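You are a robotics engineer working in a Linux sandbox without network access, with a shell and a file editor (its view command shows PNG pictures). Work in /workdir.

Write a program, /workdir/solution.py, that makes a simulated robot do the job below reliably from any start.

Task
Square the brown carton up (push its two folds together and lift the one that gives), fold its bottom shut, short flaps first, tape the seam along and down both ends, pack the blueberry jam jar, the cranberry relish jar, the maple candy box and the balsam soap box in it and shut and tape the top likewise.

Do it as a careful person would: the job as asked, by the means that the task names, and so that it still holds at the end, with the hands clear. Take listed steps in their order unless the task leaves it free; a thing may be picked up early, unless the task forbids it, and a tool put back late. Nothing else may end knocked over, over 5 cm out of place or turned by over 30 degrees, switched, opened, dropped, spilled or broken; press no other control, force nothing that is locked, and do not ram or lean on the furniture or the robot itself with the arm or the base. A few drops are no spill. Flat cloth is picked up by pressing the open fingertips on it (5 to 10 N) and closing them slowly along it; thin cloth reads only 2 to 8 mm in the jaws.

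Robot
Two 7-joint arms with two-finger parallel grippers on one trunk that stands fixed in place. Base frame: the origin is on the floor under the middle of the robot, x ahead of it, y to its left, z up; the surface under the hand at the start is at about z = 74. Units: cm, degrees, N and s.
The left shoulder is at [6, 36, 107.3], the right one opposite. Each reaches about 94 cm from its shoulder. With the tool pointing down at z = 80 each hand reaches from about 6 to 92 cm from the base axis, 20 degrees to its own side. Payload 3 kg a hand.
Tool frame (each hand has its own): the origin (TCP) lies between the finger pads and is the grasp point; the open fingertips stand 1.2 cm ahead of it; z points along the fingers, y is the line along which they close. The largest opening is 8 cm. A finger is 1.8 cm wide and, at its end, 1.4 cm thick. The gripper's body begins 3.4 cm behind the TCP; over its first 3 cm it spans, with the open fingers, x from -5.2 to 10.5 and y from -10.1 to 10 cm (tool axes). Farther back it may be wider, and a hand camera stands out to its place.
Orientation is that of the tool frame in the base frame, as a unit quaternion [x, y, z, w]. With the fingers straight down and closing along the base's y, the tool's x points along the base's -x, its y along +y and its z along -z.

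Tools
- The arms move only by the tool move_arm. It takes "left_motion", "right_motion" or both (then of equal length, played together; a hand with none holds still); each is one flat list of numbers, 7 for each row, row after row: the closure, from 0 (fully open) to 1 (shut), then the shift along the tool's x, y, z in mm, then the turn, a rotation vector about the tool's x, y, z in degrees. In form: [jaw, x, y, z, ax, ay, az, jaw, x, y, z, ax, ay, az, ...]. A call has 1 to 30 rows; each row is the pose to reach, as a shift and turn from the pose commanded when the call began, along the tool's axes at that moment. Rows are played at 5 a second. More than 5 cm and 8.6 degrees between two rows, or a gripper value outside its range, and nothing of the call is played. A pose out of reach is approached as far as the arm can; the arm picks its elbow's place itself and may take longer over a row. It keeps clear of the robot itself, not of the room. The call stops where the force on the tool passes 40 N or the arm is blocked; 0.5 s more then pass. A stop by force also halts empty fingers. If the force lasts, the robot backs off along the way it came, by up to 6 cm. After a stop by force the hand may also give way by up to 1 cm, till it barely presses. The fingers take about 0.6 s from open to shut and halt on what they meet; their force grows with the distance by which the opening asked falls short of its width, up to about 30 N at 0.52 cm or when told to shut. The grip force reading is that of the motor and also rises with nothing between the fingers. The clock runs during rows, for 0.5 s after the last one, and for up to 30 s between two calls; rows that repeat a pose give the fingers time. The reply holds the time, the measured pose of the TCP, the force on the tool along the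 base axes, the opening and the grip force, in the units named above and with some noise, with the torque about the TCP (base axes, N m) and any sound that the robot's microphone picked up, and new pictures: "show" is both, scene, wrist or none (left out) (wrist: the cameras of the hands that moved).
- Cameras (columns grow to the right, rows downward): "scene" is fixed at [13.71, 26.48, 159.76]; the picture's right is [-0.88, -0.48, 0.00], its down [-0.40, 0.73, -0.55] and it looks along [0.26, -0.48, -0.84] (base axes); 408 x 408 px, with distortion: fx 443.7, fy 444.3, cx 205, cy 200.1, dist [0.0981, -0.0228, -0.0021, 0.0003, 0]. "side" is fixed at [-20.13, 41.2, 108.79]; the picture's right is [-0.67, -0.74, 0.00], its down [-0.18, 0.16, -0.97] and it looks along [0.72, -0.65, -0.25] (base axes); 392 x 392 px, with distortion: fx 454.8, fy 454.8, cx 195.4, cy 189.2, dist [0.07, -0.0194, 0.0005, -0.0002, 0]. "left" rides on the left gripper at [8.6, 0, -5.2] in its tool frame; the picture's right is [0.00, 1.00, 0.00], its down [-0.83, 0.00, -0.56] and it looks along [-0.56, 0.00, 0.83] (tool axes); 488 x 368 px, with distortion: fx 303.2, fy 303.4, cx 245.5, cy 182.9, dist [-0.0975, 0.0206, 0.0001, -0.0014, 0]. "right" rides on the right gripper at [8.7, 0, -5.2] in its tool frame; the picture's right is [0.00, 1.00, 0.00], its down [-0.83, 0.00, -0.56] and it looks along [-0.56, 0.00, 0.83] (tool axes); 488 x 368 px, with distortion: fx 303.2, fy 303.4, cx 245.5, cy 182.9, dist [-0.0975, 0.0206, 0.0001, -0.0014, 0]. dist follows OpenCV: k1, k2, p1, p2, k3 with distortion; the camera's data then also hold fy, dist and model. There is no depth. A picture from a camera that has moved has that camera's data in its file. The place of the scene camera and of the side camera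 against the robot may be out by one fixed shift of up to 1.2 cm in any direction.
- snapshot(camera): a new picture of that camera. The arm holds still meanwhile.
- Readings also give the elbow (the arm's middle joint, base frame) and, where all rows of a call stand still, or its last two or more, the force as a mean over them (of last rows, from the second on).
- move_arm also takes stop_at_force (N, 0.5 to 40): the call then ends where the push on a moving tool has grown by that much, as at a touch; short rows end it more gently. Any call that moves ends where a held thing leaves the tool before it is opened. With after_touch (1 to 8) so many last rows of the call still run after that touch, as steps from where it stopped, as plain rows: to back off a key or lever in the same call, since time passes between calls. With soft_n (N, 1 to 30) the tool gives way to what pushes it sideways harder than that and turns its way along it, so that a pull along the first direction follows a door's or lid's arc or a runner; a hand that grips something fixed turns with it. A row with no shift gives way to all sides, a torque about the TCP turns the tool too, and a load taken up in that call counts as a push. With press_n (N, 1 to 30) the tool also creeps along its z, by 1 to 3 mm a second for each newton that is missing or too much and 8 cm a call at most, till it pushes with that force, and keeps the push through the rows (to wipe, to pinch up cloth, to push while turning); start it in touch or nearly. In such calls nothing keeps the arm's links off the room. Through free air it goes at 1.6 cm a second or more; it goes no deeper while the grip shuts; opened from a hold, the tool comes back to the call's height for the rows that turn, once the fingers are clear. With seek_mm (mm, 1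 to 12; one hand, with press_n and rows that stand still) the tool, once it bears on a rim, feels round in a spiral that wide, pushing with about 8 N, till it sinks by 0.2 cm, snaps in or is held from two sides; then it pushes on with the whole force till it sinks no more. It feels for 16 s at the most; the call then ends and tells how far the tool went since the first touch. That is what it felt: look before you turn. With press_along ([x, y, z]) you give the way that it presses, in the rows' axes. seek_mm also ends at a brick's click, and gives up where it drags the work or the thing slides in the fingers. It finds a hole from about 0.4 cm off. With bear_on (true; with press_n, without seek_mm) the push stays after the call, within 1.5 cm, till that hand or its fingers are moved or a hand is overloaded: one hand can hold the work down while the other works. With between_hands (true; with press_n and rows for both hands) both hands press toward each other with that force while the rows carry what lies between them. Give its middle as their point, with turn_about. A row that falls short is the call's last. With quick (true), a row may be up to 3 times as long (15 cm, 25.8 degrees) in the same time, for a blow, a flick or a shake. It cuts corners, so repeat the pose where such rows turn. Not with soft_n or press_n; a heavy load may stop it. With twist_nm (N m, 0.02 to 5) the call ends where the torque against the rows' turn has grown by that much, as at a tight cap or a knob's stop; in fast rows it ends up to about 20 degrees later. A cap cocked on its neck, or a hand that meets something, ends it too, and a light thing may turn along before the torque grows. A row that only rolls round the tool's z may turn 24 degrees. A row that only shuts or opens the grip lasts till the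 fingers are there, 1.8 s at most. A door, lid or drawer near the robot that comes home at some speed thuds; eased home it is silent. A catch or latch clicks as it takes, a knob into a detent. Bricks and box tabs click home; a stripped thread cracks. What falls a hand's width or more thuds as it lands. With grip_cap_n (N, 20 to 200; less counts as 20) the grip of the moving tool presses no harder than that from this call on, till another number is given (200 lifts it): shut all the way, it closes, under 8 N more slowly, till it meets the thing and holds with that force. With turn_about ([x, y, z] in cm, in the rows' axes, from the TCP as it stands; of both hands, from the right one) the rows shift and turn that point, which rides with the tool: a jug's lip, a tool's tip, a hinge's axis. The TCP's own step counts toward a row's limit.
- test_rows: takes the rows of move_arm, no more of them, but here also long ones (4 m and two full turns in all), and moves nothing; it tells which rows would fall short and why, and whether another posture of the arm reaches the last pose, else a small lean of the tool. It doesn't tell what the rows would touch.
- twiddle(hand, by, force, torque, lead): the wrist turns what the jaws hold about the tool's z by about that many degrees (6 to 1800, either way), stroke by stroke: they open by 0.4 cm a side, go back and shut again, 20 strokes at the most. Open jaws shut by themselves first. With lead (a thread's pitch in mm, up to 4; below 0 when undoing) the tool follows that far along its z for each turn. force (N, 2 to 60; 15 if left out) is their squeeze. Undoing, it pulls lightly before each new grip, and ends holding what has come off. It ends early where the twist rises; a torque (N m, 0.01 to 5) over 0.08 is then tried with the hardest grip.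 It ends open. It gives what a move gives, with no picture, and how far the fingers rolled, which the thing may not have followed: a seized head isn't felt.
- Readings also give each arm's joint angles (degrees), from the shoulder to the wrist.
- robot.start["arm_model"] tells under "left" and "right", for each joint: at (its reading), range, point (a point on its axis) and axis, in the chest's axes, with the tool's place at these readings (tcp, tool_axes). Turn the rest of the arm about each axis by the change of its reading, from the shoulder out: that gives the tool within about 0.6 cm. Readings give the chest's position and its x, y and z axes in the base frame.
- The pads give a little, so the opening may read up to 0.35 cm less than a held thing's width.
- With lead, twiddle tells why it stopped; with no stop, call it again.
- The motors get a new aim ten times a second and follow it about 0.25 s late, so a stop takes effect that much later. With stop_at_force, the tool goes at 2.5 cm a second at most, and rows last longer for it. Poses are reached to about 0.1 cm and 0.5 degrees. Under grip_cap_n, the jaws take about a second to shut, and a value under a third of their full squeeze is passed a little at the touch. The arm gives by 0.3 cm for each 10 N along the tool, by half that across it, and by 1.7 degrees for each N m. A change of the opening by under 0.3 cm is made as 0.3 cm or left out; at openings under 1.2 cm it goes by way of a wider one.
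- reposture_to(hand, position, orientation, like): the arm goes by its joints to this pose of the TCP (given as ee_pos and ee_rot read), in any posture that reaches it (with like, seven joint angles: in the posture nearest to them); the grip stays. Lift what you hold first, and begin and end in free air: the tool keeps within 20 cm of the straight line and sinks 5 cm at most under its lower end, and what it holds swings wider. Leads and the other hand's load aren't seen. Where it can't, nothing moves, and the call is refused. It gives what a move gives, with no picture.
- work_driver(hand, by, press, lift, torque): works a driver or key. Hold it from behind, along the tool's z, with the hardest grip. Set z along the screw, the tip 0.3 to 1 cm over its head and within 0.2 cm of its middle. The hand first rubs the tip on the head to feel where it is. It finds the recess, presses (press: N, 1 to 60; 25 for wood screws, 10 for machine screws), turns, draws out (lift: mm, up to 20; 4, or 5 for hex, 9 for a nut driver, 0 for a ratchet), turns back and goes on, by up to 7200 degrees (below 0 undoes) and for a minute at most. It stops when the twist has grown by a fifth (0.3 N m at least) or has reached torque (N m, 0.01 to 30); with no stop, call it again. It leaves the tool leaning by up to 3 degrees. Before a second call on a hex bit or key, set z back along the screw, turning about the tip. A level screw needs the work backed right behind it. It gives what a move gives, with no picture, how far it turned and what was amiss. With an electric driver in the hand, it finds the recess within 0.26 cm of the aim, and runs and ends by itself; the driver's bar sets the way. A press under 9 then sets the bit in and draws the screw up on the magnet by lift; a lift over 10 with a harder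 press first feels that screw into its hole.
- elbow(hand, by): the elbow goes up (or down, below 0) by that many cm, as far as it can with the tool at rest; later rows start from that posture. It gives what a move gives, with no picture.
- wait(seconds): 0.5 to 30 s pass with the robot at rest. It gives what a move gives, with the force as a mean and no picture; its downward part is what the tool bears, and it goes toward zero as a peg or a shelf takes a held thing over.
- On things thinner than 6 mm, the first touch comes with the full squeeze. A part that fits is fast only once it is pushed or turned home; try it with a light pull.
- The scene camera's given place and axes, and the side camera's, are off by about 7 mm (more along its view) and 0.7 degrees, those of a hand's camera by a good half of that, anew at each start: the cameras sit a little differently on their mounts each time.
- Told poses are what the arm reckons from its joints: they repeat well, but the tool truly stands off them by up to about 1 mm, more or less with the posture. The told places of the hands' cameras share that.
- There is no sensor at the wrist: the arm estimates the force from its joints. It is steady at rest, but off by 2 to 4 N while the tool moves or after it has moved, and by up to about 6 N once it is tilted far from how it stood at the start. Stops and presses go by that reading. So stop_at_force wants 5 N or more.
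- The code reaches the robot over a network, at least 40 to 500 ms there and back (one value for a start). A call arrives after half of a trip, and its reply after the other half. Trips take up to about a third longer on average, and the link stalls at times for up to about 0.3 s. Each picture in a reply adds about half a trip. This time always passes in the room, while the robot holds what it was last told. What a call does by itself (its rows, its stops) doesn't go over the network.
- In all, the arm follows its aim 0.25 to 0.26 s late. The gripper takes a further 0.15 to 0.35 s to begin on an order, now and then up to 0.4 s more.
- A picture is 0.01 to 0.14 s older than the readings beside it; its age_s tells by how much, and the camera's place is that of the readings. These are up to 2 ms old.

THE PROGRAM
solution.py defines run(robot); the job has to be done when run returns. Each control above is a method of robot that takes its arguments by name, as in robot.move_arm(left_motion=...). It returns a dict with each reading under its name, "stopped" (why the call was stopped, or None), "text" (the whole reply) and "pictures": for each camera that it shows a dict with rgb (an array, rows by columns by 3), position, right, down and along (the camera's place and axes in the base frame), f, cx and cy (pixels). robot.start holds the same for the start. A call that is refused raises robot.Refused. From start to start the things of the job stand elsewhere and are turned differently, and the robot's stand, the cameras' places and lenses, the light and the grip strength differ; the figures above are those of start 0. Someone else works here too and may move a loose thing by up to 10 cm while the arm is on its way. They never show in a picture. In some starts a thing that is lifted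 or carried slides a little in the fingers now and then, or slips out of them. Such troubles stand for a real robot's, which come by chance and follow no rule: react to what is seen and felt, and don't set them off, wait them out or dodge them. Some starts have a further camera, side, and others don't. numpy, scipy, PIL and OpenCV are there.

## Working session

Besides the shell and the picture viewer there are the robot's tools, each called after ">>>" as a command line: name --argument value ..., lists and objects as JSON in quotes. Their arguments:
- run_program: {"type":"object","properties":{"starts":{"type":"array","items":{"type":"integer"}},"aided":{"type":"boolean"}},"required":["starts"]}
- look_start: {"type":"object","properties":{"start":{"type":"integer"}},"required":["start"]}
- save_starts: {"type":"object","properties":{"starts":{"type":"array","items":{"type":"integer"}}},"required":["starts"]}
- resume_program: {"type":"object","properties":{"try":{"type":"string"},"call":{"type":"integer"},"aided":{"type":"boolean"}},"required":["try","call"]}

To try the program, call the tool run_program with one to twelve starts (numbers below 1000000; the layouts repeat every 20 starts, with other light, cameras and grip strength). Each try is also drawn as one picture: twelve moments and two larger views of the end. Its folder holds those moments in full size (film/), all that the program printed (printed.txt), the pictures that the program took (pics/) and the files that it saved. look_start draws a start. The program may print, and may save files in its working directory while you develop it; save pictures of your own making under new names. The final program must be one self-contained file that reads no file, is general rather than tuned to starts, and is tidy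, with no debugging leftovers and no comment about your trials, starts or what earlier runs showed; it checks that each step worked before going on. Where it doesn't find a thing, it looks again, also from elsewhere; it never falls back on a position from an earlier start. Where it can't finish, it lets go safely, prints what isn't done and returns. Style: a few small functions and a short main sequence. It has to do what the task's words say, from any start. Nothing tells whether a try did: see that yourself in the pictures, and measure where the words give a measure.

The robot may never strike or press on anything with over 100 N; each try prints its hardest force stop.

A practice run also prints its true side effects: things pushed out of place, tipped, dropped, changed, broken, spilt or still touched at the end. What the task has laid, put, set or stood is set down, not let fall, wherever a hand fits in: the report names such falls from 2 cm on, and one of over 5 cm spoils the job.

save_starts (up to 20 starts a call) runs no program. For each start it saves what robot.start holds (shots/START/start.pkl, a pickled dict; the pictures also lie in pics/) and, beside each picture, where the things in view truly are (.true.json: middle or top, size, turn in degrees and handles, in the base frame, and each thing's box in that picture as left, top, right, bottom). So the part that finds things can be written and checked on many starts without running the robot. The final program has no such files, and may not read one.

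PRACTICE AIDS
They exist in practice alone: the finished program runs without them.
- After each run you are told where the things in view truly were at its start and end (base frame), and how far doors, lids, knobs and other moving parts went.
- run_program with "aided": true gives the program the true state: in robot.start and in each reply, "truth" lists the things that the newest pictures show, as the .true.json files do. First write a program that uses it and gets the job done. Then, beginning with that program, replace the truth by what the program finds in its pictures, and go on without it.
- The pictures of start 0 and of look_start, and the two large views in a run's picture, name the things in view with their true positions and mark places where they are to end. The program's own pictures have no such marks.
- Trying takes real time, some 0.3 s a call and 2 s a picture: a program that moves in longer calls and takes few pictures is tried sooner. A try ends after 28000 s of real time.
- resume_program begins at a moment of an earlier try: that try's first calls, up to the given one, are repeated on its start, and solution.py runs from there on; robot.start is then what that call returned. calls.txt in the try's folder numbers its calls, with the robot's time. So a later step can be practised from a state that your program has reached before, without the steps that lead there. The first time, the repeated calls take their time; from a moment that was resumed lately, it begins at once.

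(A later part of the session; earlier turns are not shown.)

>>> run_program --starts '[120,226,304,319,320,323,328,331]' --aided true

```text
start 120: the program ran to its end; ended at 960 s after 374 calls; force stops 0; side effects: none; picture: runs/087_start120/film.png
truly, at the start (base frame, cm): brown carton middle [43.0, -19.0, 74.2], turned -90.0 degrees; blueberry jam jar middle [52.2, -3.2, 76.8], turned -174.0 degrees; brown carton inside top [38.0, -19.0, 81.8], turned -90.0 degrees; cranberry relish jar middle [48.5, 9.6, 76.8], turned 71.0 degrees; maple candy box middle [40.1, 0.4, 75.5], turned -177.0 degrees; balsam soap box middle [35.4, 9.4, 75.5], turned -167.0 degrees; brown carton back wall middle [43.0, -34.0, 75.1], turned to 178.0 degrees (shut 90.0, open 0.0); brown carton back top flap middle [52.4, -34.0, 75.1], turned to 0.0 degrees (shut 90.0, open 0.0); brown carton right wall middle [43.0, -37.5, 74.4], turned to 2.0 degrees (shut 90.0, open 0.0); brown carton right top flap middle [52.0, -37.5, 74.4], turned to -0.0 degrees (shut 90.0, open 0.0); brown carton back bottom flap middle [33.6, -34.0, 75.1], turned to 0.0 degrees (shut 90.0, open 0.0); brown carton right bottom flap middle [34.0, -37.5, 74.4], turned to -0.0 degrees (shut 90.0, open 0.0); brown carton front top flap middle [52.4, -19.0, 74.2], turned to 0.0 degrees (shut 90.0, open 0.0); brown carton left wall middle [43.0, -15.5, 74.8], turned to 2.0 degrees (shut 90.0, open 0.0); brown carton left top flap middle [52.0, -15.5, 74.8], turned to 0.0 degrees (shut 90.0, open 0.0); brown carton front bottom flap middle [33.6, -19.0, 74.2], turned to 0.0 degrees (shut 90.0, open 0.0)
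truly, at the end (base frame, cm): brown carton middle [49.8, -27.3, 79.7], turned -112.0 degrees; blueberry jam jar middle [39.4, -23.0, 77.1], turned -77.0 degrees; brown carton inside top [42.7, -24.5, 74.8], turned -112.0 degrees; cranberry relish jar middle [45.9, -25.9, 77.1], turned -4.0 degrees; maple candy box middle [38.6, -30.1, 76.2], turned 163.0 degrees; balsam soap box middle [44.8, -17.3, 76.2], turned -30.0 degrees; red tape gun middle [45.7, -59.8, 76.9], turned 10.0 degrees; brown carton right top flap middle [40.2, -31.1, 84.8], turned to 91.1 degrees (shut 90.0, open 0.0); brown carton right wall middle [38.6, -34.6, 79.7], turned to 92.3 degrees (shut 90.0, open 0.0); brown carton front top flap middle [46.2, -25.9, 85.3], turned to 90.3 degrees (shut 90.0, open 0.0); brown carton back top flap middle [39.3, -22.5, 85.3], turned to 90.4 degrees (shut 90.0, open 0.0); brown carton right bottom flap middle [40.2, -31.1, 74.5], turned to 89.7 degrees (shut 90.0, open 0.0)
truly, parts that move: brown carton back wall turns from 90 (shut) to 0 (open) degrees: 178 at the start, 45 to 178 on the way, 87.7 at the end; brown carton back top flap turns from 90 (shut) to 0 (open) degrees: 0 at the start, -163 to 90.4 on the way, 90.4 at the end; brown carton right wall turns from 90 (shut) to 0 (open) degrees: 2 at the start, 2 to 135 on the way, 92.3 at the end; brown carton right top flap turns from 90 (shut) to 0 (open) degrees: -0 at the start, -162.6 to 153.6 on the way, 91.1 at the end; brown carton back bottom flap turns from 90 (shut) to 0 (open) degrees: 0 at the start, 0 to 90.4 on the way, 90 at the end; brown carton right bottom flap turns from 90 (shut) to 0 (open) degrees: -0 at the start, -0 to 155 on the way, 89.7 at the end; brown carton front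 top flap turns from 90 (shut) to 0 (open) degrees: 0 at the start, -157.9 to 90.4 on the way, 90.3 at the end; brown carton left wall turns from 90 (shut) to 0 (open) degrees: 2 at the start, 2 to 135 on the way, 92.3 at the end
DONE

start 226: the program ran to its end; ended at 331 s after 148 calls; force stops 0; side effects: gift gun on the floor; picture: runs/087_start226/film.png
truly, at the start (base frame, cm): brown carton middle [61.3, -20.5, 74.2], turned -106.0 degrees; blueberry jam jar middle [73.5, 4.1, 76.8], turned 84.0 degrees; brown carton inside top [56.5, -19.1, 81.8], turned -106.0 degrees; cranberry relish jar middle [73.7, 13.9, 76.8], turned -109.0 degrees; maple candy box middle [60.0, 3.6, 75.5], turned 170.0 degrees; balsam soap box middle [55.7, 18.0, 75.5], turned 60.0 degrees; brown carton back bottom flap middle [48.2, -32.4, 75.1], turned to 0.0 degrees (shut 90.0, open 0.0); brown carton front bottom flap middle [52.3, -17.9, 74.2], turned to 0.0 degrees (shut 90.0, open 0.0); brown carton back wall middle [57.2, -34.9, 75.1], turned to 178.0 degrees (shut 90.0, open 0.0); brown carton left bottom flap middle [53.6, -14.7, 74.8], turned to 0.0 degrees (shut 90.0, open 0.0); brown carton right bottom flap middle [47.6, -35.8, 74.4], turned to -0.0 degrees (shut 90.0, open 0.0); brown carton left wall middle [62.3, -17.1, 74.8], turned to 2.0 degrees (shut 90.0, open 0.0); brown carton back top flap middle [66.3, -37.5, 75.1], turned to 0.0 degrees (shut 90.0, open 0.0); brown carton front top flap middle [70.3, -23.0, 74.2], turned to 0.0 degrees (shut 90.0, open 0.0); brown carton left top flap middle [70.9, -19.5, 74.8], turned to 0.0 degrees (shut 90.0, open 0.0); red tape gun middle [65.4, -55.4, 76.9], turned 10.0 degrees
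truly, at the end (base frame, cm): brown carton middle [44.3, -33.1, 87.1], turned -95.0 degrees; blueberry jam jar middle [73.5, 4.1, 76.8], turned 84.0 degrees; brown carton inside top [51.9, -33.7, 92.1], turned -95.0 degrees; cranberry relish jar middle [73.7, 13.9, 76.8], turned -109.0 degrees; maple candy box middle [68.0, 25.1, 75.5], turned 170.0 degrees; balsam soap box middle [55.7, 18.0, 75.5], turned 60.0 degrees; brown carton right bottom flap middle [51.4, -41.3, 92.1], turned to 93.0 degrees (shut 90.0, open 0.0); brown carton right wall middle [51.0, -45.1, 87.1], turned to 88.0 degrees (shut 90.0, open 0.0); brown carton front bottom flap middle [47.3, -33.3, 95.0], turned to 53.3 degrees (shut 90.0, open 0.0); brown carton back bottom flap middle [56.6, -34.6, 95.2], turned to 50.3 degrees (shut 90.0, open 0.0); brown carton back wall middle [59.6, -34.8, 87.1], turned to 92.0 degrees (shut 90.0, open 0.0); brown carton right top flap middle [51.0, -45.1, 78.2], turned to -0.0 degrees (shut 90.0, open 0.0); brown carton left bottom flap middle [52.4, -26.6, 92.2], turned to 91.8 degrees (shut 90.0, open 0.0); brown carton front top flap middle [44.3, -33.1, 77.8], turned to 0.4 degrees (shut 90.0, open 0.0); brown carton back top flap middle [59.5, -34.8, 77.8], turned to 1.2 degrees (shut 90.0, open 0.0); brown carton left wall middle [52.8, -22.8, 87.1], turned to 88.0 degrees (shut 90.0, open 0.0)
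truly, parts that move: brown carton back bottom flap turns from 90 (shut) to 0 (open) degrees: 0 at the start, 0 to 90.4 on the way, 50.3 at the end; brown carton front bottom flap turns from 90 (shut) to 0 (open) degrees: 0 at the start, 0 to 90.4 on the way, 53.3 at the end; brown carton back wall turns from 90 (shut) to 0 (open) degrees: 178 at the start, 45 to 178 on the way, 92 at the end; brown carton left bottom flap turns from 90 (shut) to 0 (open) degrees: 0 at the start, -0.4 to 151.1 on the way, 91.8 at the end; brown carton right bottom flap turns from 90 (shut) to 0 (open) degrees: -0 at the start, -0.4 to 153 on the way, 93 at the end; brown carton left wall turns from 90 (shut) to 0 (open) degrees: 2 at the start, 2 to 135 on the way, 88 at the end; brown carton back top flap turns from 90 (shut) to 0 (open) degrees: 0 at the start, 0 to 6.4 on the way, 1.2 at the end; brown carton front top flap turns from 90 (shut) to 0 (open) degrees: 0 at the start, -0.4 to 1.7 on the way, 0.4 at the end
STOP 4 right hand out of reach, approached as far as the arm can: row 13 (row 13: the arm is stretched; short by 2.0 cm and 6.0 degrees)

start 304: the program ran to its end; ended at 969 s after 357 calls; force stops 0; side effects: none; picture: runs/087_start304/film.png
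truly, at the start (base frame, cm): brown carton middle [40.5, -11.3, 74.2], turned -101.0 degrees; blueberry jam jar middle [51.6, 14.1, 76.8], turned 64.0 degrees; brown carton inside top [35.6, -10.3, 81.8], turned -101.0 degrees; cranberry relish jar middle [51.6, 25.6, 76.8], turned -179.0 degrees; maple candy box middle [40.8, 9.9, 75.5], turned 135.0 degrees; balsam soap box middle [36.6, 19.6, 75.5], turned -4.0 degrees; carton leaflet middle [72.4, -17.2, 87.3], turned -97.0 degrees; brown carton left top flap middle [50.0, -9.5, 74.8], turned to 0.0 degrees (shut 90.0, open 0.0); brown carton front top flap middle [49.7, -13.0, 74.2], turned to 0.0 degrees (shut 90.0, open 0.0); brown carton back top flap middle [46.9, -27.7, 75.1], turned to 0.0 degrees (shut 90.0, open 0.0); brown carton left wall middle [41.1, -7.8, 74.8], turned to 2.0 degrees (shut 90.0, open 0.0); brown carton right top flap middle [45.9, -31.1, 74.4], turned to -0.0 degrees (shut 90.0, open 0.0); brown carton back wall middle [37.7, -26.0, 75.1], turned to 178.0 degrees (shut 90.0, open 0.0); brown carton right wall middle [37.0, -29.5, 74.4], turned to 2.0 degrees (shut 90.0, open 0.0); brown carton left bottom flap middle [32.3, -6.1, 74.8], turned to 0.0 degrees (shut 90.0, open 0.0); brown carton front bottom flap middle [31.3, -9.5, 74.2], turned to 0.0 degrees (shut 90.0, open 0.0)
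truly, at the end (base frame, cm): brown carton middle [49.3, -26.4, 79.7], turned -110.0 degrees; blueberry jam jar middle [38.6, -22.2, 77.1], turned 169.0 degrees; brown carton inside top [42.1, -23.8, 74.8], turned -110.0 degrees; cranberry relish jar middle [45.7, -24.6, 77.1], turned 94.0 degrees; maple candy box middle [38.1, -29.3, 76.2], turned -14.0 degrees; balsam soap box middle [43.8, -16.6, 76.2], turned -26.0 degrees; red tape gun middle [42.6, -49.4, 76.9], turned 12.0 degrees; brown carton right top flap middle [39.7, -30.6, 84.6], turned to 94.3 degrees (shut 90.0, open 0.0); brown carton right wall middle [38.3, -34.2, 79.7], turned to 91.1 degrees (shut 90.0, open 0.0); brown carton front top flap middle [45.7, -25.1, 85.3], turned to 90.5 degrees (shut 90.0, open 0.0); brown carton back top flap middle [38.5, -22.2, 85.3], turned to 90.7 degrees (shut 90.0, open 0.0); brown carton right bottom flap middle [39.7, -30.6, 74.5], turned to 89.7 degrees (shut 90.0, open 0.0)
truly, parts that move: brown carton left top flap turns from 90 (shut) to 0 (open) degrees: 0 at the start, -160.9 to 159.4 on the way, 98.7 at the end; brown carton front top flap turns from 90 (shut) to 0 (open) degrees: 0 at the start, -159.1 to 90.5 on the way, 90.5 at the end; brown carton back top flap turns from 90 (shut) to 0 (open) degrees: 0 at the start, -163.1 to 90.7 on the way, 90.7 at the end; brown carton left wall turns from 90 (shut) to 0 (open) degrees: 2 at the start, 2 to 135 on the way, 91.1 at the end; brown carton right top flap turns from 90 (shut) to 0 (open) degrees: -0 at the start, -161.4 to 148.4 on the way, 94.3 at the end; brown carton back wall turns from 90 (shut) to 0 (open) degrees: 178 at the start, 45 to 178 on the way, 88.9 at the end; brown carton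 right wall turns from 90 (shut) to 0 (open) degrees: 2 at the start, 2 to 135 on the way, 91.1 at the end; brown carton left bottom flap turns from 90 (shut) to 0 (open) degrees: 0 at the start, -0.2 to 158.4 on the way, 89.7 at the end
DONE

start 319: the program ran to its end; ended at 225 s after 138 calls; force stops 1, the hardest at 40 N; side effects: none; picture: runs/087_start319/film.png
truly, at the start (base frame, cm): brown carton middle [54.5, -25.5, 74.2], turned -100.0 degrees; blueberry jam jar middle [60.2, -6.7, 76.8], turned 143.0 degrees; brown carton inside top [49.6, -24.6, 81.8], turned -100.0 degrees; cranberry relish jar middle [58.0, 5.1, 76.8], turned 168.0 degrees; maple candy box middle [42.6, -2.1, 75.5], turned 170.0 degrees; balsam soap box middle [43.2, 7.8, 75.5], turned -155.0 degrees; brown carton front bottom flap middle [45.3, -23.8, 74.2], turned to 0.0 degrees (shut 90.0, open 0.0); brown carton back wall middle [51.9, -40.2, 75.1], turned to 178.0 degrees (shut 90.0, open 0.0); brown carton back bottom flap middle [42.6, -38.6, 75.1], turned to 0.0 degrees (shut 90.0, open 0.0); brown carton left bottom flap middle [46.2, -20.4, 74.8], turned to 0.0 degrees (shut 90.0, open 0.0); brown carton left wall middle [55.1, -22.0, 74.8], turned to 2.0 degrees (shut 90.0, open 0.0); brown carton right bottom flap middle [42.4, -42.1, 74.4], turned to -0.0 degrees (shut 90.0, open 0.0); brown carton right wall middle [51.3, -43.7, 74.4], turned to 2.0 degrees (shut 90.0, open 0.0); brown carton front top flap middle [63.7, -27.1, 74.2], turned to 0.0 degrees (shut 90.0, open 0.0); brown carton left top flap middle [64.0, -23.6, 74.8], turned to 0.0 degrees (shut 90.0, open 0.0); brown carton back top flap middle [61.1, -41.9, 75.1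], turned to 0.0 degrees (shut 90.0, open 0.0)
truly, at the end (base frame, cm): brown carton middle [47.2, -16.2, 74.2], turned -96.0 degrees; blueberry jam jar middle [59.8, -4.2, 76.8], turned 122.0 degrees; brown carton inside top [42.2, -15.7, 81.8], turned -96.0 degrees; cranberry relish jar middle [58.0, 5.2, 76.8], turned 168.0 degrees; maple candy box middle [56.0, 16.1, 75.5], turned 170.0 degrees; balsam soap box middle [40.9, 13.1, 75.5], turned -155.0 degrees; red tape gun middle [52.5, -60.6, 76.9], turned 2.0 degrees; brown carton right wall middle [45.2, -34.6, 74.4], turned to 2.0 degrees (shut 90.0, open 0.0); brown carton right top flap middle [54.1, -35.5, 74.4], turned to 0.0 degrees (shut 90.0, open 0.0); brown carton back wall middle [45.6, -31.1, 75.1], turned to 178.0 degrees (shut 90.0, open 0.0); brown carton right bottom flap middle [36.3, -33.6, 74.4], turned to -0.0 degrees (shut 90.0, open 0.0); brown carton back top flap middle [54.9, -32.1, 75.1], turned to 0.1 degrees (shut 90.0, open 0.0); brown carton back bottom flap middle [36.2, -30.1, 75.1], turned to 0.0 degrees (shut 90.0, open 0.0)
truly, parts that move: brown carton front bottom flap turns from 90 (shut) to 0 (open) degrees: 0 at the start, 0 to 0 on the way, 0 at the end; brown carton back wall turns from 90 (shut) to 0 (open) degrees: 178 at the start, 178 to 178 on the way, 178 at the end; brown carton back bottom flap turns from 90 (shut) to 0 (open) degrees: 0 at the start, 0 to 0 on the way, 0 at the end; brown carton left bottom flap turns from 90 (shut) to 0 (open) degrees: 0 at the start, 0 to 0.4 on the way, 0.4 at the end; brown carton left wall turns from 90 (shut) to 0 (open) degrees: 2 at the start, 2 to 2 on the way, 2 at the end; brown carton right bottom flap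 turns from 90 (shut) to 0 (open) degrees: -0 at the start, -0 to -0 on the way, -0 at the end; brown carton right wall turns from 90 (shut) to 0 (open) degrees: 2 at the start, 2 to 2 on the way, 2 at the end; brown carton front top flap turns from 90 (shut) to 0 (open) degrees: 0 at the start, 0 to 0.1 on the way, 0 at the end
squaring is tried again: stopped in row 7 (left hand): the force on the tool passed its limit at 40 N (the readings are from after the stop); the commanded pose is now the measured one
STOP 2 the carton does not stand on end

start 320: the program ran to its end; ended at 866 s after 362 calls; force stops 0; side effects: none; picture: runs/087_start320/film.png
truly, at the start (base frame, cm): blueberry jam jar middle [52.2, -3.2, 76.8], turned -174.0 degrees; brown carton inside top [38.0, -19.0, 81.8], turned -90.0 degrees; cranberry relish jar middle [48.5, 9.6, 76.8], turned 71.0 degrees; maple candy box middle [40.1, 0.4, 75.5], turned -177.0 degrees; balsam soap box middle [35.4, 9.4, 75.5], turned -167.0 degrees; brown carton back top flap middle [52.4, -34.0, 75.1], turned to 0.0 degrees (shut 90.0, open 0.0); brown carton right top flap middle [52.0, -37.5, 74.4], turned to -0.0 degrees (shut 90.0, open 0.0); brown carton back wall middle [43.0, -34.0, 75.1], turned to 178.0 degrees (shut 90.0, open 0.0); brown carton right wall middle [43.0, -37.5, 74.4], turned to 2.0 degrees (shut 90.0, open 0.0); red tape gun middle [44.5, -59.5, 76.9], turned 10.0 degrees; brown carton right bottom flap middle [34.0, -37.5, 74.4], turned to -0.0 degrees (shut 90.0, open 0.0); carton leaflet middle [77.0, -26.5, 87.3], turned -90.0 degrees; brown carton back bottom flap middle [33.6, -34.0, 75.1], turned to 0.0 degrees (shut 90.0, open 0.0);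 brown carton front top flap middle [52.4, -19.0, 74.2], turned to 0.0 degrees (shut 90.0, open 0.0); brown carton left top flap middle [52.0, -15.5, 74.8], turned to 0.0 degrees (shut 90.0, open 0.0); brown carton left wall middle [43.0, -15.5, 74.8], turned to 2.0 degrees (shut 90.0, open 0.0)
truly, at the end (base frame, cm): brown carton middle [50.0, -26.8, 79.7], turned -111.0 degrees; blueberry jam jar middle [39.4, -22.2, 77.1], turned -77.0 degrees; brown carton inside top [42.9, -24.0, 74.8], turned -111.0 degrees; cranberry relish jar middle [46.3, -25.0, 77.1], turned -3.0 degrees; maple candy box middle [39.0, -29.4, 76.2], turned 165.0 degrees; balsam soap box middle [44.5, -16.5, 76.2], turned -28.0 degrees; red tape gun middle [45.5, -59.6, 76.9], turned 10.0 degrees; brown carton right top flap middle [40.5, -30.7, 84.8], turned to 91.5 degrees (shut 90.0, open 0.0); brown carton right wall middle [39.0, -34.2, 79.7], turned to 92.3 degrees (shut 90.0, open 0.0); brown carton front top flap middle [46.5, -25.4, 85.3], turned to 90.3 degrees (shut 90.0, open 0.0); brown carton back top flap middle [39.5, -22.1, 85.3], turned to 90.5 degrees (shut 90.0, open 0.0); brown carton right bottom flap middle [40.5, -30.7, 74.5], turned to 89.7 degrees (shut 90.0, open 0.0)
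truly, parts that move: brown carton back top flap turns from 90 (shut) to 0 (open) degrees: 0 at the start, -163 to 90.5 on the way, 90.5 at the end; brown carton right top flap turns from 90 (shut) to 0 (open) degrees: -0 at the start, -163.5 to 152.9 on the way, 91.5 at the end; brown carton back wall turns from 90 (shut) to 0 (open) degrees: 178 at the start, 45 to 178 on the way, 87.7 at the end; brown carton right wall turns from 90 (shut) to 0 (open) degrees: 2 at the start, 2 to 135 on the way, 92.3 at the end; brown carton right bottom flap turns from 90 (shut) to 0 (open) degrees: -0 at the start, -0.1 to 155.6 on the way, 89.7 at the end; brown carton back bottom flap turns from 90 (shut) to 0 (open) degrees: 0 at the start, 0 to 90.4 on the way, 90 at the end; brown carton front top flap turns from 90 (shut) to 0 (open) degrees: 0 at the start, -154.8 to 90.4 on the way, 90.3 at the end; brown carton left top flap turns from 90 (shut) to 0 (open) degrees: 0 at the start, -159.3 to 157.9 on the way, 95.7 at the end
DONE

start 323: the program ran to its end; ended at 892 s after 347 calls; force stops 0; side effects: none; picture: runs/087_start323/film.png
truly, at the start (base frame, cm): blueberry jam jar middle [50.2, -1.8, 76.8], turned -100.0 degrees; brown carton inside top [32.0, -19.0, 81.8], turned -93.0 degrees; cranberry relish jar middle [47.2, 15.4, 76.8], turned -37.0 degrees; maple candy box middle [37.0, 0.2, 75.5], turned 63.0 degrees; balsam soap box middle [34.6, 12.6, 75.5], turned -129.0 degrees; carton leaflet middle [74.0, -33.3, 87.3], turned -82.0 degrees; brown carton back top flap middle [45.6, -34.7, 75.1], turned to 0.0 degrees (shut 90.0, open 0.0); brown carton right top flap middle [45.0, -38.2, 74.4], turned to -0.0 degrees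 (shut 90.0, open 0.0); brown carton back wall middle [36.2, -34.2, 75.1], turned to 178.0 degrees (shut 90.0, open 0.0); brown carton front top flap middle [46.3, -19.7, 74.2], turned to 0.0 degrees (shut 90.0, open 0.0); brown carton right wall middle [36.0, -37.7, 74.4], turned to 2.0 degrees (shut 90.0, open 0.0); red tape gun middle [42.7, -59.9, 76.9], turned 25.0 degrees; brown carton left top flap middle [46.1, -16.2, 74.8], turned to 0.0 degrees (shut 90.0, open 0.0); brown carton left wall middle [37.1, -15.7, 74.8], turned to 2.0 degrees (shut 90.0, open 0.0); brown carton back bottom flap middle [26.8, -33.7, 75.1], turned to 0.0 degrees (shut 90.0, open 0.0); brown carton right bottom flap middle [27.0, -37.3, 74.4], turned to -0.0 degrees (shut 90.0, open 0.0)
truly, at the end (base frame, cm): brown carton middle [49.5, -27.1, 79.7], turned -111.0 degrees; blueberry jam jar middle [39.2, -22.6, 77.1], turned -3.0 degrees; brown carton inside top [42.4, -24.3, 74.8], turned -111.0 degrees; cranberry relish jar middle [45.7, -25.4, 77.1], turned -113.0 degrees; maple candy box middle [38.2, -30.2, 76.2], turned 164.0 degrees; balsam soap box middle [44.5, -17.2, 76.2], turned -28.0 degrees; red tape gun middle [43.8, -59.8, 76.9], turned 25.0 degrees; brown carton right top flap middle [39.9, -31.0, 84.8], turned to 91.6 degrees (shut 90.0, open 0.0); brown carton right wall middle [38.4, -34.5, 79.7], turned to 92.1 degrees (shut 90.0, open 0.0); brown carton front top flap middle [46.0, -25.7, 85.3], turned to 90.3 degrees (shut 90.0, open 0.0); brown carton back top flap middle [39.0, -22.4, 85.3], turned to 90.4 degrees (shut 90.0, open 0.0); brown carton right bottom flap middle [39.9, -31.0, 74.5], turned to 89.7 degrees (shut 90.0, open 0.0); carton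 leaflet middle [74.0, -33.3, 87.3], turned -82.0 degrees
truly, parts that move: brown carton back top flap turns from 90 (shut) to 0 (open) degrees: 0 at the start, -162.4 to 90.5 on the way, 90.4 at the end; brown carton right top flap turns from 90 (shut) to 0 (open) degrees: -0 at the start, -162.5 to 155.1 on the way, 91.6 at the end; brown carton back wall turns from 90 (shut) to 0 (open) degrees: 178 at the start, 45 to 178 on the way, 87.9 at the end; brown carton front top flap turns from 90 (shut) to 0 (open) degrees: 0 at the start, -155.7 to 90.4 on the way, 90.3 at the end; brown carton right wall turns from 90 (shut) to 0 (open) degrees: 2 at the start, 2 to 135 on the way, 92.1 at the end; brown carton left top flap turns from 90 (shut) to 0 (open) degrees: 0 at the start, -159.3 to 156.5 on the way, 94.3 at the end; brown carton left wall turns from 90 (shut) to 0 (open) degrees: 2 at the start, 2 to 135 on the way, 92.1 at the end; brown carton back bottom flap turns from 90 (shut) to 0 (open) degrees: 0 at the start, 0 to 90.5 on the way, 90 at the end
DONE

start 328: the program ran to its end; ended at 883 s after 364 calls; force stops 0; side effects: none; picture: runs/087_start328/film.png
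truly, at the start (base frame, cm): brown carton middle [41.9, -14.9, 74.2], turned -80.0 degrees; blueberry jam jar middle [57.8, 3.3, 76.8], turned -20.0 degrees; brown carton inside top [37.1, -15.7, 81.8], turned -80.0 degrees; cranberry relish jar middle [55.2, 12.6, 76.8], turned 150.0 degrees; maple candy box middle [39.0, 4.0, 75.5], turned -80.0 degrees; balsam soap box middle [45.0, 17.3, 75.5], turned 51.0 degrees; brown carton back top flap middle [53.8, -28.0, 75.1], turned to 0.0 degrees (shut 90.0, open 0.0); brown carton right top flap middle [54.0, -31.5, 74.4], turned to -0.0 degrees (shut 90.0, open 0.0); brown carton front top flap middle [51.2, -13.2, 74.2], turned to 0.0 degrees (shut 90.0, open 0.0); brown carton back wall middle [44.6, -29.6, 75.1], turned to 178.0 degrees (shut 90.0, open 0.0); brown carton left top flap middle [50.2, -9.8, 74.8], turned to 0.0 degrees (shut 90.0, open 0.0); brown carton right wall middle [45.2, -33.1, 74.4], turned to 2.0 degrees (shut 90.0, open 0.0); brown carton left wall middle [41.3, -11.4, 74.8], turned to 2.0 degrees (shut 90.0, open 0.0); brown carton back bottom flap middle [35.3, -31.3, 75.1], turned to 0.0 degrees (shut 90.0, open 0.0); carton leaflet middle [82.2, -13.7, 87.3], turned -100.0 degrees; brown carton right bottom flap middle [36.3, -34.7, 74.4], turned to -0.0 degrees (shut 90.0, open 0.0)
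truly, at the end (base frame, cm): brown carton middle [51.0, -27.2, 79.7], turned -109.0 degrees; blueberry jam jar middle [41.2, -23.5, 77.1], turned 94.0 degrees; brown carton inside top [43.8, -24.7, 74.8], turned -109.0 degrees; cranberry relish jar middle [47.6, -25.7, 77.1], turned 76.0 degrees; maple candy box middle [40.7, -31.0, 76.2], turned -13.0 degrees; balsam soap box middle [45.7, -17.6, 76.2], turned 153.0 degrees; red tape gun middle [48.5, -50.3, 76.9], turned 25.0 degrees; brown carton right top flap middle [41.6, -31.4, 84.8], turned to 92.1 degrees (shut 90.0, open 0.0); brown carton right wall middle [40.1, -34.9, 79.7], turned to 92.3 degrees (shut 90.0, open 0.0); brown carton front top flap middle [47.4, -25.9, 85.3], turned to 90.3 degrees (shut 90.0, open 0.0); brown carton back top flap middle [40.3, -22.8, 85.3], turned to 90.4 degrees (shut 90.0, open 0.0); brown carton right bottom flap middle [41.6, -31.4, 74.5], turned to 89.7 degrees (shut 90.0, open 0.0)
truly, parts that move: brown carton back top flap turns from 90 (shut) to 0 (open) degrees: 0 at the start, -165.3 to 90.5 on the way, 90.4 at the end; brown carton right top flap turns from 90 (shut) to 0 (open) degrees: -0 at the start, -161.7 to 155.2 on the way, 92.1 at the end; brown carton front top flap turns from 90 (shut) to 0 (open) degrees: 0 at the start, -160.8 to 90.4 on the way, 90.3 at the end; brown carton back wall turns from 90 (shut) to 0 (open) degrees: 178 at the start, 45 to 178 on the way, 87.7 at the end; brown carton left top flap turns from 90 (shut) to 0 (open) degrees: 0 at the start, -157.8 to 154.8 on the way, 93.5 at the end; brown carton right wall turns from 90 (shut) to 0 (open) degrees: 2 at the start, 2 to 135 on the way, 92.3 at the end; brown carton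 left wall turns from 90 (shut) to 0 (open) degrees: 2 at the start, 2 to 135 on the way, 92.3 at the end; brown carton back bottom flap turns from 90 (shut) to 0 (open) degrees: 0 at the start, 0 to 90.5 on the way, 90 at the end
DONE

start 331: the program ran to its end; ended at 823 s after 351 calls; force stops 0; side effects: none; picture: runs/087_start331/film.png
truly, at the start (base frame, cm): brown carton middle [48.0, -4.0, 74.2], turned -90.0 degrees; blueberry jam jar middle [52.2, 15.1, 76.8], turned 102.0 degrees; brown carton inside top [43.0, -4.0, 81.8], turned -90.0 degrees; cranberry relish jar middle [53.1, 24.0, 76.8], turned -40.0 degrees; maple candy box middle [36.0, 18.7, 75.5], turned 67.0 degrees; balsam soap box middle [43.7, 29.7, 75.5], turned -169.0 degrees; brown carton back wall middle [48.0, -19.0, 75.1], turned to 178.0 degrees (shut 90.0, open 0.0); brown carton back top flap middle [57.4, -19.0, 75.1], turned to 0.0 degrees (shut 90.0, open 0.0); brown carton right wall middle [48.0, -22.5, 74.4], turned to 2.0 degrees (shut 90.0, open 0.0); brown carton left wall middle [48.0, -0.5, 74.8], turned to 2.0 degrees (shut 90.0, open 0.0); brown carton back bottom flap middle [38.6, -19.0, 75.1], turned to 0.0 degrees (shut 90.0, open 0.0); brown carton front top flap middle [57.4, -4.0, 74.2], turned to 0.0 degrees (shut 90.0, open 0.0); brown carton right top flap middle [57.0, -22.5, 74.4], turned to -0.0 degrees (shut 90.0, open 0.0); brown carton left top flap middle [57.0, -0.5, 74.8], turned to 0.0 degrees (shut 90.0, open 0.0); brown carton right bottom flap middle [39.0, -22.5, 74.4], turned to -0.0 degrees (shut 90.0, open 0.0); brown carton front bottom flap middle [38.6, -4.0, 74.2], turned to 0.0 degrees (shut 90.0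, open 0.0)
truly, at the end (base frame, cm): brown carton middle [51.9, -22.7, 79.7], turned -109.0 degrees; blueberry jam jar middle [41.7, -18.9, 77.1], turned -152.0 degrees; brown carton inside top [44.6, -20.2, 74.8], turned -109.0 degrees; cranberry relish jar middle [48.1, -21.4, 77.1], turned -124.0 degrees; maple candy box middle [41.2, -26.3, 76.2], turned 167.0 degrees; balsam soap box middle [46.4, -13.3, 76.2], turned 157.0 degrees; red tape gun middle [49.6, -44.4, 76.9], turned 10.0 degrees; brown carton right top flap middle [42.4, -26.9, 84.8], turned to 92.0 degrees (shut 90.0, open 0.0); brown carton right wall middle [41.0, -30.5, 79.7], turned to 92.3 degrees (shut 90.0, open 0.0); brown carton front top flap middle [48.3, -21.5, 85.3], turned to 90.3 degrees (shut 90.0, open 0.0); brown carton left top flap middle [47.0, -12.9, 84.8], turned to 91.0 degrees (shut 90.0, open 0.0); brown carton left wall middle [48.4, -9.3, 79.7], turned to 92.3 degrees (shut 90.0, open 0.0)
truly, parts that move: brown carton back wall turns from 90 (shut) to 0 (open) degrees: 178 at the start, 45 to 178 on the way, 87.7 at the end; brown carton back top flap turns from 90 (shut) to 0 (open) degrees: 0 at the start, -163.4 to 90.4 on the way, 90.3 at the end; brown carton right wall turns from 90 (shut) to 0 (open) degrees: 2 at the start, 2 to 135 on the way, 92.3 at the end; brown carton left wall turns from 90 (shut) to 0 (open) degrees: 2 at the start, 2 to 135 on the way, 92.3 at the end; brown carton back bottom flap turns from 90 (shut) to 0 (open) degrees: 0 at the start, 0 to 90.4 on the way, 90 at the end; brown carton front top flap turns from 90 (shut) to 0 (open) degrees: 0 at the start, -162.2 to 90.4 on the way, 90.3 at the end; brown carton right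 top flap turns from 90 (shut) to 0 (open) degrees: -0 at the start, -162.3 to 155.5 on the way, 92 at the end; brown carton left top flap turns from 90 (shut) to 0 (open) degrees: 0 at the start, -157.8 to 152.7 on the way, 91 at the end
DONE
```

```bash
cd /workdir; cp -r src src_087; grep -v "~\|lim " runs/087_start226/log.txt | cut -c1-260; echo; grep -v "~\|lim " runs/087_start319/log.txt | cut -c1-260; cat src/p4.py
```

```text
#17 KEEP 0 t=24
edge 41.5 work [  47.    -29.7  -117.58    0.  ] {'left': array([-0.06,  0.14,  0.  ]), 'right': array([0.36, 0.29, 0.  ])}
#26 took maple candy box [ 59.97   3.58 170.02] ([60.0, 3.7, 77.5], 170.0, 0) o 4.88
#35 sheet [ 61.21 -20.86] -105.9 0.87 ([61.3, -20.5, 74.2], -106.0, 0)
#45 sheet [ 55.42 -16.52] -96.3 0.69 ([55.5, -16.1, 74.2], -96.0, 0)
#59 locate [ 54.64 -18.45 -96.14   0.  ] 0.81 bawa=94 tilt 0 ([50.1, -16.7, 81.8], -97.0)
#59 KEEP 1 t=126
#72 locate [ 55.28 -18.49 -85.56 -10.43] 0.99 bawa=100 tilt 90 ([55.4, -17.2, 92.1], -86.0)
#72 KEEP 2 t=157
#82 locate [  46.85  -30.06 -118.72    3.67] 0.65 bawa=89 tilt 90 ([47.1, -29.9, 92.1], -118.0)
#92 locate [  47.52  -30.17 -114.02   -3.25] 0.68 bawa=94 tilt 90 ([47.9, -29.6, 92.1], -114.0)
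#102 locate [  46.95  -29.97 -117.4     1.83] 0.65 bawa=90 tilt 90 ([47.1, -29.7, 92.1], -117.0)
#102 KEEP 3 t=219
#107 dwell lebo=151 ribo=153 [-1.8 -3.9  1.4] [2.7 2.  1.3]
#116 short True bawa=90 lebo=92 ribo=93 tilt 90 ([47.1, -29.9, 92.1], -117.0)
#124 hold [ 0.4 -0.3 15.3]
#124 long True [ 0.4 -0.3 15.3]
#128 locate [ 51.14 -34.07 -95.29   0.  ] 0.64 babo=50 bato=6 bawa=92 frbo=90 lebo=92 ribo=93 tilt 90 ([51.5, -33.7, 92.1], -94.0)
  !134 move_arm in ['lay_tape', 'take'] the right forearm leant on something, up to 14 N
  !135 move_arm in ['take', 'jaws'] the right forearm leant on something, up to 27 N
  !136 move_arm in ['lay_tape', 'take'] the right forearm leant on something, up to 22 N
#136 took tape gun [ 65.51 -55.37   9.67] ([65.5, -55.4, 78.5], 9.0, 3) o 2.18
    seat 0.69331443
  !139 move_arm in ['guide', 'carry'] right hand out of reach, : row 13 (row 13: the arm is stretched; short by 2.0 cm and 6.0 degrees)
STOP right hand out of reach, approached as far as the arm can: row 13 (row 13: the arm is stretched; short by 2.0 cm and 6.0 degrees) ['run:1479', 'seal_bottom:1208', 'seal:1199', 'again:736', 'lay_tape:1149', 'guide:1113', 'carry:570']
#140 END t=311 | l [ 43.7 -35.   94.3] F[-0. -1. 16.] o8.0 [54, 44, 4, 85, -83, 6, 83] | r [ 57.2 -61.  109.2] F[ 1. -1. -4.] o2.2 [-21, 60, 0, 26, -15, 150, -40]
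  !141 move_arm in ['let_go', 'carry'] right hand out of reach, : row 2 (row 2: the arm is stretched; short by 1.0 cm and 0.0 degrees)
  !144 move_arm in ['run', 'let_go'] stopped in row 5 (right hand): the force on the tool changed by as much as was asked
  !145 move_arm in ['run', 'let_go'] heard: thud, thud, thud

#19 KEEP 0 t=26
edge 31.5 work [  42.3  -25.  -111.     0. ] {'left': array([0.12, 0.2 , 0.  ]), 'right': array([0.24, 0.15, 0.  ])}
#28 took balsam soap box [43.29  7.69 24.84] ([43.2, 7.8, 77.6], -155.0, 0) o 4.78
#40 took cranberry relish jar [ 58.04   5.01 123.11] ([58.0, 5.1, 78.8], 168.0, 0) o 4.98
#52 took maple candy box [ 42.62  -2.2  -10.27] ([42.6, -2.0, 77.6], 170.0, 0) o 4.9
#61 sheet [ 54.32 -25.98] -100.0 0.82 ([54.5, -25.5, 74.2], -100.0, 0)
#71 sheet [ 47.22 -16.11] -96.8 0.7 ([47.2, -16.2, 74.2], -96.0, 0)
  !73 move_arm in ['open_sheet', 'follow'] stopped in row 7 (left hand): the force on the tool passed its limit at 40 N (the readings are from after the stop)
#80 locate [ 39.73 -19.33 -95.24   0.  ] 0.44 bawa=178 tilt 0 ([42.2, -15.7, 81.8], -96.0)
#80 KEEP 1 t=143
#96 locate None 0.51 bawa=178 tilt 0 ([42.2, -15.7, 81.8], -96.0)
#98 locate [ 39.34 -20.36 -94.86   0.  ] 0.48 bawa=178 tilt 0 ([42.2, -15.7, 81.8], -96.0)
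#114 locate None 0.5 bawa=178 tilt 0 ([42.2, -15.7, 81.8], -96.0)
#116 locate [ 39.23 -20.76 -94.6    0.  ] 0.47 bawa=178 tilt 0 ([42.2, -15.7, 81.8], -96.0)
#132 locate None 0.51 bawa=178 tilt 0 ([42.2, -15.7, 81.8], -96.0)
#134 locate [ 39.24 -20.98 -94.35   0.  ] 0.47 bawa=178 tilt 0 ([42.2, -15.7, 81.8], -96.0)
STOP the carton does not stand on end ['run:1479', 'stand_up:929']
#134 END t=217 | l [ 46.  22. 110.] F[ 1. -0. -0.] o2.4 [20, -23, -1, 138, 0, 65, 19] | r [ 39.1 -20.8 116.5] F[-0. -0. -0.] o8.0 [13, -14, 4, 119, 12, 108, 19]

# ---------------------------------------------------------------- setting the carton up

LYING = Shape(oblong(22.7, 26.3, 89.6), 'warm', 'not warm')     # squared, on its side
STANDING = Shape(oblong(22.7, 15.7, 100.2), 'warm', 'not warm')     # on end, all flaps straight


def sheet_route(scene):
    """Places through which the flat carton slides to where it is squared, short of what stands behind it."""
    goal = vec(max(46, scene.edge + 13), -24, -96, 0)
    behind = ~scene.free & (CELLS[..., 0] > max(scene.carton[0], scene.edge + 25))
    route = []
    for k in np.linspace(0, 1, 13)[1:]:
        place = scene.carton + (goal - scene.carton) * vec(k, k ** 0.7, k ** 1.5, 0)
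        while (cells_under(place, -19.5, 19.5, 14) & behind).any() and place[0] > scene.edge + 8:
            place[0] -= 0.5
        route.append(place)
    return route


def clear_room(rig, scene, route):
    """Puts aside what the carton or the hands would run into."""
    zone = np.any([cells_under(place, -19, 19, 13.5) for place in route], 0)
    again(put_aside, rig, scene, GUN, zone | cells_under(route[-1], 0, 26, 6) | work_zone(scene.work))
    zone |= cells_under(route[-1], -34, 0, 6) | cells_under(route[-1], -26, 0, 13)
    zone |= cells_under(scene.work, -21, 21, 24) | cells_under(scene.work, -29, 0, 16)
    for name in sorted(scene.others(GUN), key=lambda n: -scene.places[n][1]):
        again(put_aside, rig, scene, name, zone)


def view_sheet(rig, scene):
    rig.rest('left')
    for _ in range(3):
        place = find_sheet([from_above(rig, at_height(scene.carton, 118) - X * 2)], scene.carton, vec(12, 12, 35, 0))
        if place is None:
            rig.rest('right')
            place = find_sheet(survey(rig), *ANYWHERE)
            rig.rest('left')
        if place is None:
            break
        moved, scene.carton = norm((place - scene.carton)[:2]), place
        if moved < 3:
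            return
    raise Trouble('the flat carton is not in sight')


def slide(rig, way):
    """Presses both hands on the flat carton and slides it along a way, at whose end the hands stand abreast."""
    def pose(hand, place, height):
        yaw = place[2] - way[-1][2] - 80
        point = at_height(place, 75.9 + height) + heading(yaw) * 13.5 * SIDE[hand] + heading(yaw + 90) * np.clip(44 - way[0][0], 0, 6)
        return Pose(point, pitched(yaw + 180, 8 * (hand == 'left')), 0.5)

    rig.rest(*HANDS)
    rig.both(lambda h: [pose(h, way[0], 14), pose(h, way[0], 1.5)])
    rig.both(lambda h: [pose(h, way[0], -0.45)] * 2, step=0.6)
    rig.both(lambda h: [pose(h, place, -0.45) for place in way], step=1.2, swing=4)
    rig.both(lambda h: [pose(h, way[-1], 2), pose(h, way[-1], 16)])


def bring_sheet(rig, scene):
    """Brings the flat carton to where it is squared."""
    route = sheet_route(scene)
    for _ in range(6):
        clear_room(rig, scene, route)
        view_sheet(rig, scene)
        route = sheet_route(scene)
        if (abs(scene.carton - route[-1]) < vec(1.5, 1.5, 5, 1)).all():
            return
        clear_room(rig, scene, route)
        way = [scene.carton] + [place for place in route if abs(place[2] - scene.carton[2]) < 36]
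        slide(rig, way)
        scene.carton = way[-1]
    raise Trouble('the flat carton does not slide into place')


def left_fold_pose(sheet, angle, squeeze, lean):
    """The left fingertips against the lower fold, while the wall there stands at angle."""
    R = turn(sheet.t, -lean) @ pitched(sheet.place[2] + 180)
    height = 1.8 * sin(lean) - 0.1      # of the fingers' edge over the hinge
    if height > 0.35 * cos(angle):
        s = (height * cos(angle) - 0.35) / sin(angle)
    else:
        s = min(0, (0.35 * cos(angle) - height) * sin(lean) / cos(lean) - 0.35 * sin(angle))
    return Pose(sheet.at(-18.5 + squeeze + s, 0, height + 0.35) - R @ vec(-0.9, 0, 1.2), R, 0.15)


def right_fold_pose(sheet, angle, squeeze, press=0):
    """The right fingertips in the notch of the fold that rises, while its wall stands at angle."""
    R = turn(sheet.t, 6) @ pitched(sheet.place[2] + 180)
    z = 0.35 + 15 * sin(angle) + max(0, -0.35 * cos(angle)) - press
    return Pose(sheet.at(3.5 + 15 * cos(angle) - squeeze, 0, z) - R @ vec(0.9, 0, 1.2), R, 0.15)


def open_sheet(rig, sheet):
    """Pushes the two folds together, lifts the one that gives, and bends it past square since it springs back."""
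    def follow(steps, step):
        rig.move({'left': [left_fold_pose(sheet, angle, squeeze, lean) for angle, squeeze, lean, _ in steps],
                  'right': [right_fold_pose(sheet, angle, squeeze, press) for angle, squeeze, _, press in steps]}, step=step)

    rig.move({'left': [raised(left_fold_pose(sheet, 2, -1, 3), 12)], 'right': [raised(right_fold_pose(sheet, 2, -1), 12)]})
    follow([(2, -1, 3, 0)], 2)
    follow([(2, 1, 3, 0)] * 3, 0.5)
    follow([(10, 0.9, 3, 0), (15, 0.6, 3, 0), (20, 0.4, 3, 0), (20, 0.4, 3, 0)], 0.6)
    follow([(30, 0.3, 3, 0), (40, 0.2, 8, 0.05), (50, 0.15, 17, 0.1), (60, 0.15, 24, 0.1), (70, 0.1, 30, 0.15),
            (80, 0.1, 30, 0.2), (88, 0.1, 30, 0.5), (90, 0, 30, 0.8)], 0.8)
    rig.go('left', rig.here('left', Z * 2 - sheet.u * 1.5), rig.here('left', Z * 14 - sheet.u * 5), step=1.5)
    rig.go('right', *[right_fold_pose(sheet, angle, 0, min(0.8, 2.6 - angle / 60)) for angle in range(90, 136, 5)], step=0.9)
    rig.wait(8)
    rig.go('right', *[right_fold_pose(sheet, angle, 0, 0.1) for angle in range(130, 84, -5)], step=0.9)
    rig.go('right', rig.here('right', Z + sheet.u * 2), rig.here('right', Z * 8 + sheet.u * 6), step=1.5)


def share_on_table(scene, view, points):
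    """The share of these points that is seen against the table, and not against the floor."""
    rays = points - view.eye
    return np.mean(view.eye[0] + rays[:, 0] * (TABLE - view.eye[2]) / rays[:, 2] > scene.edge)


def locate(rig, scene, shape, guess, shear=0, good=0.6):
    """The carton's place, seen from straight above it, or None if it has not this shape."""
    z = min(shape.outline[0, 2] + 36, 131)
    for shift in (vec(-4.5, 0, 0), vec(-5, 4, 0), vec(0, -3, 2)):
        view = from_above(rig, at_height(guess, z) + shift)
        place, score = fit([view], shape, guess, vec(12, 12, 30, shear))
        if score > good * max(0.6, share_on_table(scene, view, placed(shape.outline, place)[0])):
            if norm((place - guess)[:2]) < 4:
                return place
            guess = place


def square_up(rig, scene):
    """Opens the flat carton into a tube, which lies on its side."""
    for _ in range(3):
        bring_sheet(rig, scene)
        sheet = Frame(scene.carton, TABLE)
        try:
            open_sheet(rig, sheet)
        except Trouble as why:
            print('squaring is tried again:', why)
            rig.both(lambda h: [rig.here(h, Z + sheet.u * SIDE[h] * 2), rig.here(h, Z * 16 + sheet.u * SIDE[h] * 5)])
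        rig.rest('left')
        place = locate(rig, scene, LYING, vec(*sheet.at(-6.2, 0)[:2], scene.carton[2], 0), good=0.55)
        if place is not None:
            scene.carton = place
            return
    raise Trouble('the carton does not open')


def tip_up(rig, box, end):
    """Takes the lying carton by a short bottom flap and tips it up to stand at end."""
    middle = box.at(-0.3, 0, 7.85)
    grip = Pose(box.at(-11.5, -11.8, 12.3), pitched(box.place[2] + 90, 60), 0.65)
    before = grip._replace(p=grip.p - grip.R[:, 2] * 5)

    def tipped(angle, lift):
        spin = turn(box.u, -angle)
        centre = at_height(middle[:2] + (end - middle[:2]) * angle / 90, TABLE + 7.85 * cos(angle) + 13.2 * sin(angle) + lift)
        return Pose(centre + spin @ (grip.p - middle), spin @ grip.R)

    rig.rest('right')
    rig.swing('left', raised(before, 10), (25, 17, 54, 135, -88, 72, -45))
    rig.go('left', before)
    rig.go('left', grip, step=1)
    rig.jaws(['left'], 1)
    if rig.opening('left') > 0.15:
        rig.attempt({'left': [tipped(angle, 0.4) for angle in range(0, 91, 10)] + [tipped(90, 0)]}, step=1.5, swing=5)
    rig.jaws(['left'], 0.7)
    p, R, _ = rig.aim['left']
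    rig.attempt({'left': [Pose(p + Z * 8, turn(box.u, 30) @ R) if p[2] > 96 else Pose(p - R[:, 2] * 5)]}, step=2)
    rig.rest('left')


def stand_up(rig, scene):
    """Stands the carton bottom up."""
    for _ in range(3):
        lying = scene.carton
        end = vec(max(scene.work[0], scene.edge + 12), lying[1])
        tip_up(rig, Frame(lying, TABLE), end)
        scene.carton = locate(rig, scene, STANDING, vec(*end, lying[2] + 8, -16), shear=25)
        if scene.carton is not None:
            return
        scene.carton = locate(rig, scene, LYING, lying, good=0.55)
        if scene.carton is None:
            break
    raise Trouble('the carton does not stand on end')


def pinch_pose(place, hand, z, jaw=None):
    """A hand over the middle of a short flap of the standing carton."""
    across = heading(place[2] + place[3])
    return Pose(Frame(place, z).at(11 * SIDE[hand], 0) + across * 0.17 * SIDE[hand], pitched(place[2] + place[3] - 90), jaw)


def true_up(rig, scene):
    """Carries the standing carton by its short flaps to the work place and makes its corners square."""
    goal = scene.work
    for _ in range(4):
        place = scene.carton
        rig.both(lambda h: [pinch_pose(place, h, 109, 0.55), pinch_pose(place, h, 103)])
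        if not rig.attempt({h: [pinch_pose(place, h, 98.3)] for h in HANDS}, step=1, stop_at_force=12):
            rig.jaws(HANDS, 1)
            beyond = goal - vec(0, 0, 0, np.clip(place[3] * 0.5 + np.sign(place[3]) * 5, -14, 14))
            way = [place + (beyond - place) * k for k in np.linspace(0, 1, 6)] + [beyond, goal]
            rig.attempt({h: [pinch_pose(p, h, 98.8) for p in way] + [pinch_pose(goal, h, 98.3)] for h in HANDS}, step=1.5, swing=5)
            rig.jaws(HANDS, 0.55)
        between = (rig.aim['left'].p + rig.aim['right'].p) / 2
        rig.both(lambda h: [rig.here(h, Z * 6)])
        rig.rest('left')
        scene.carton = locate(rig, scene, STANDING, vec(*between[:2], goal[2], 0), shear=25)
        if scene.carton is None:
            break
        if (abs(scene.carton - goal) < vec(1.5, 2, 5, 3)).all():
            return
    raise Trouble('the carton does not stand square')
```

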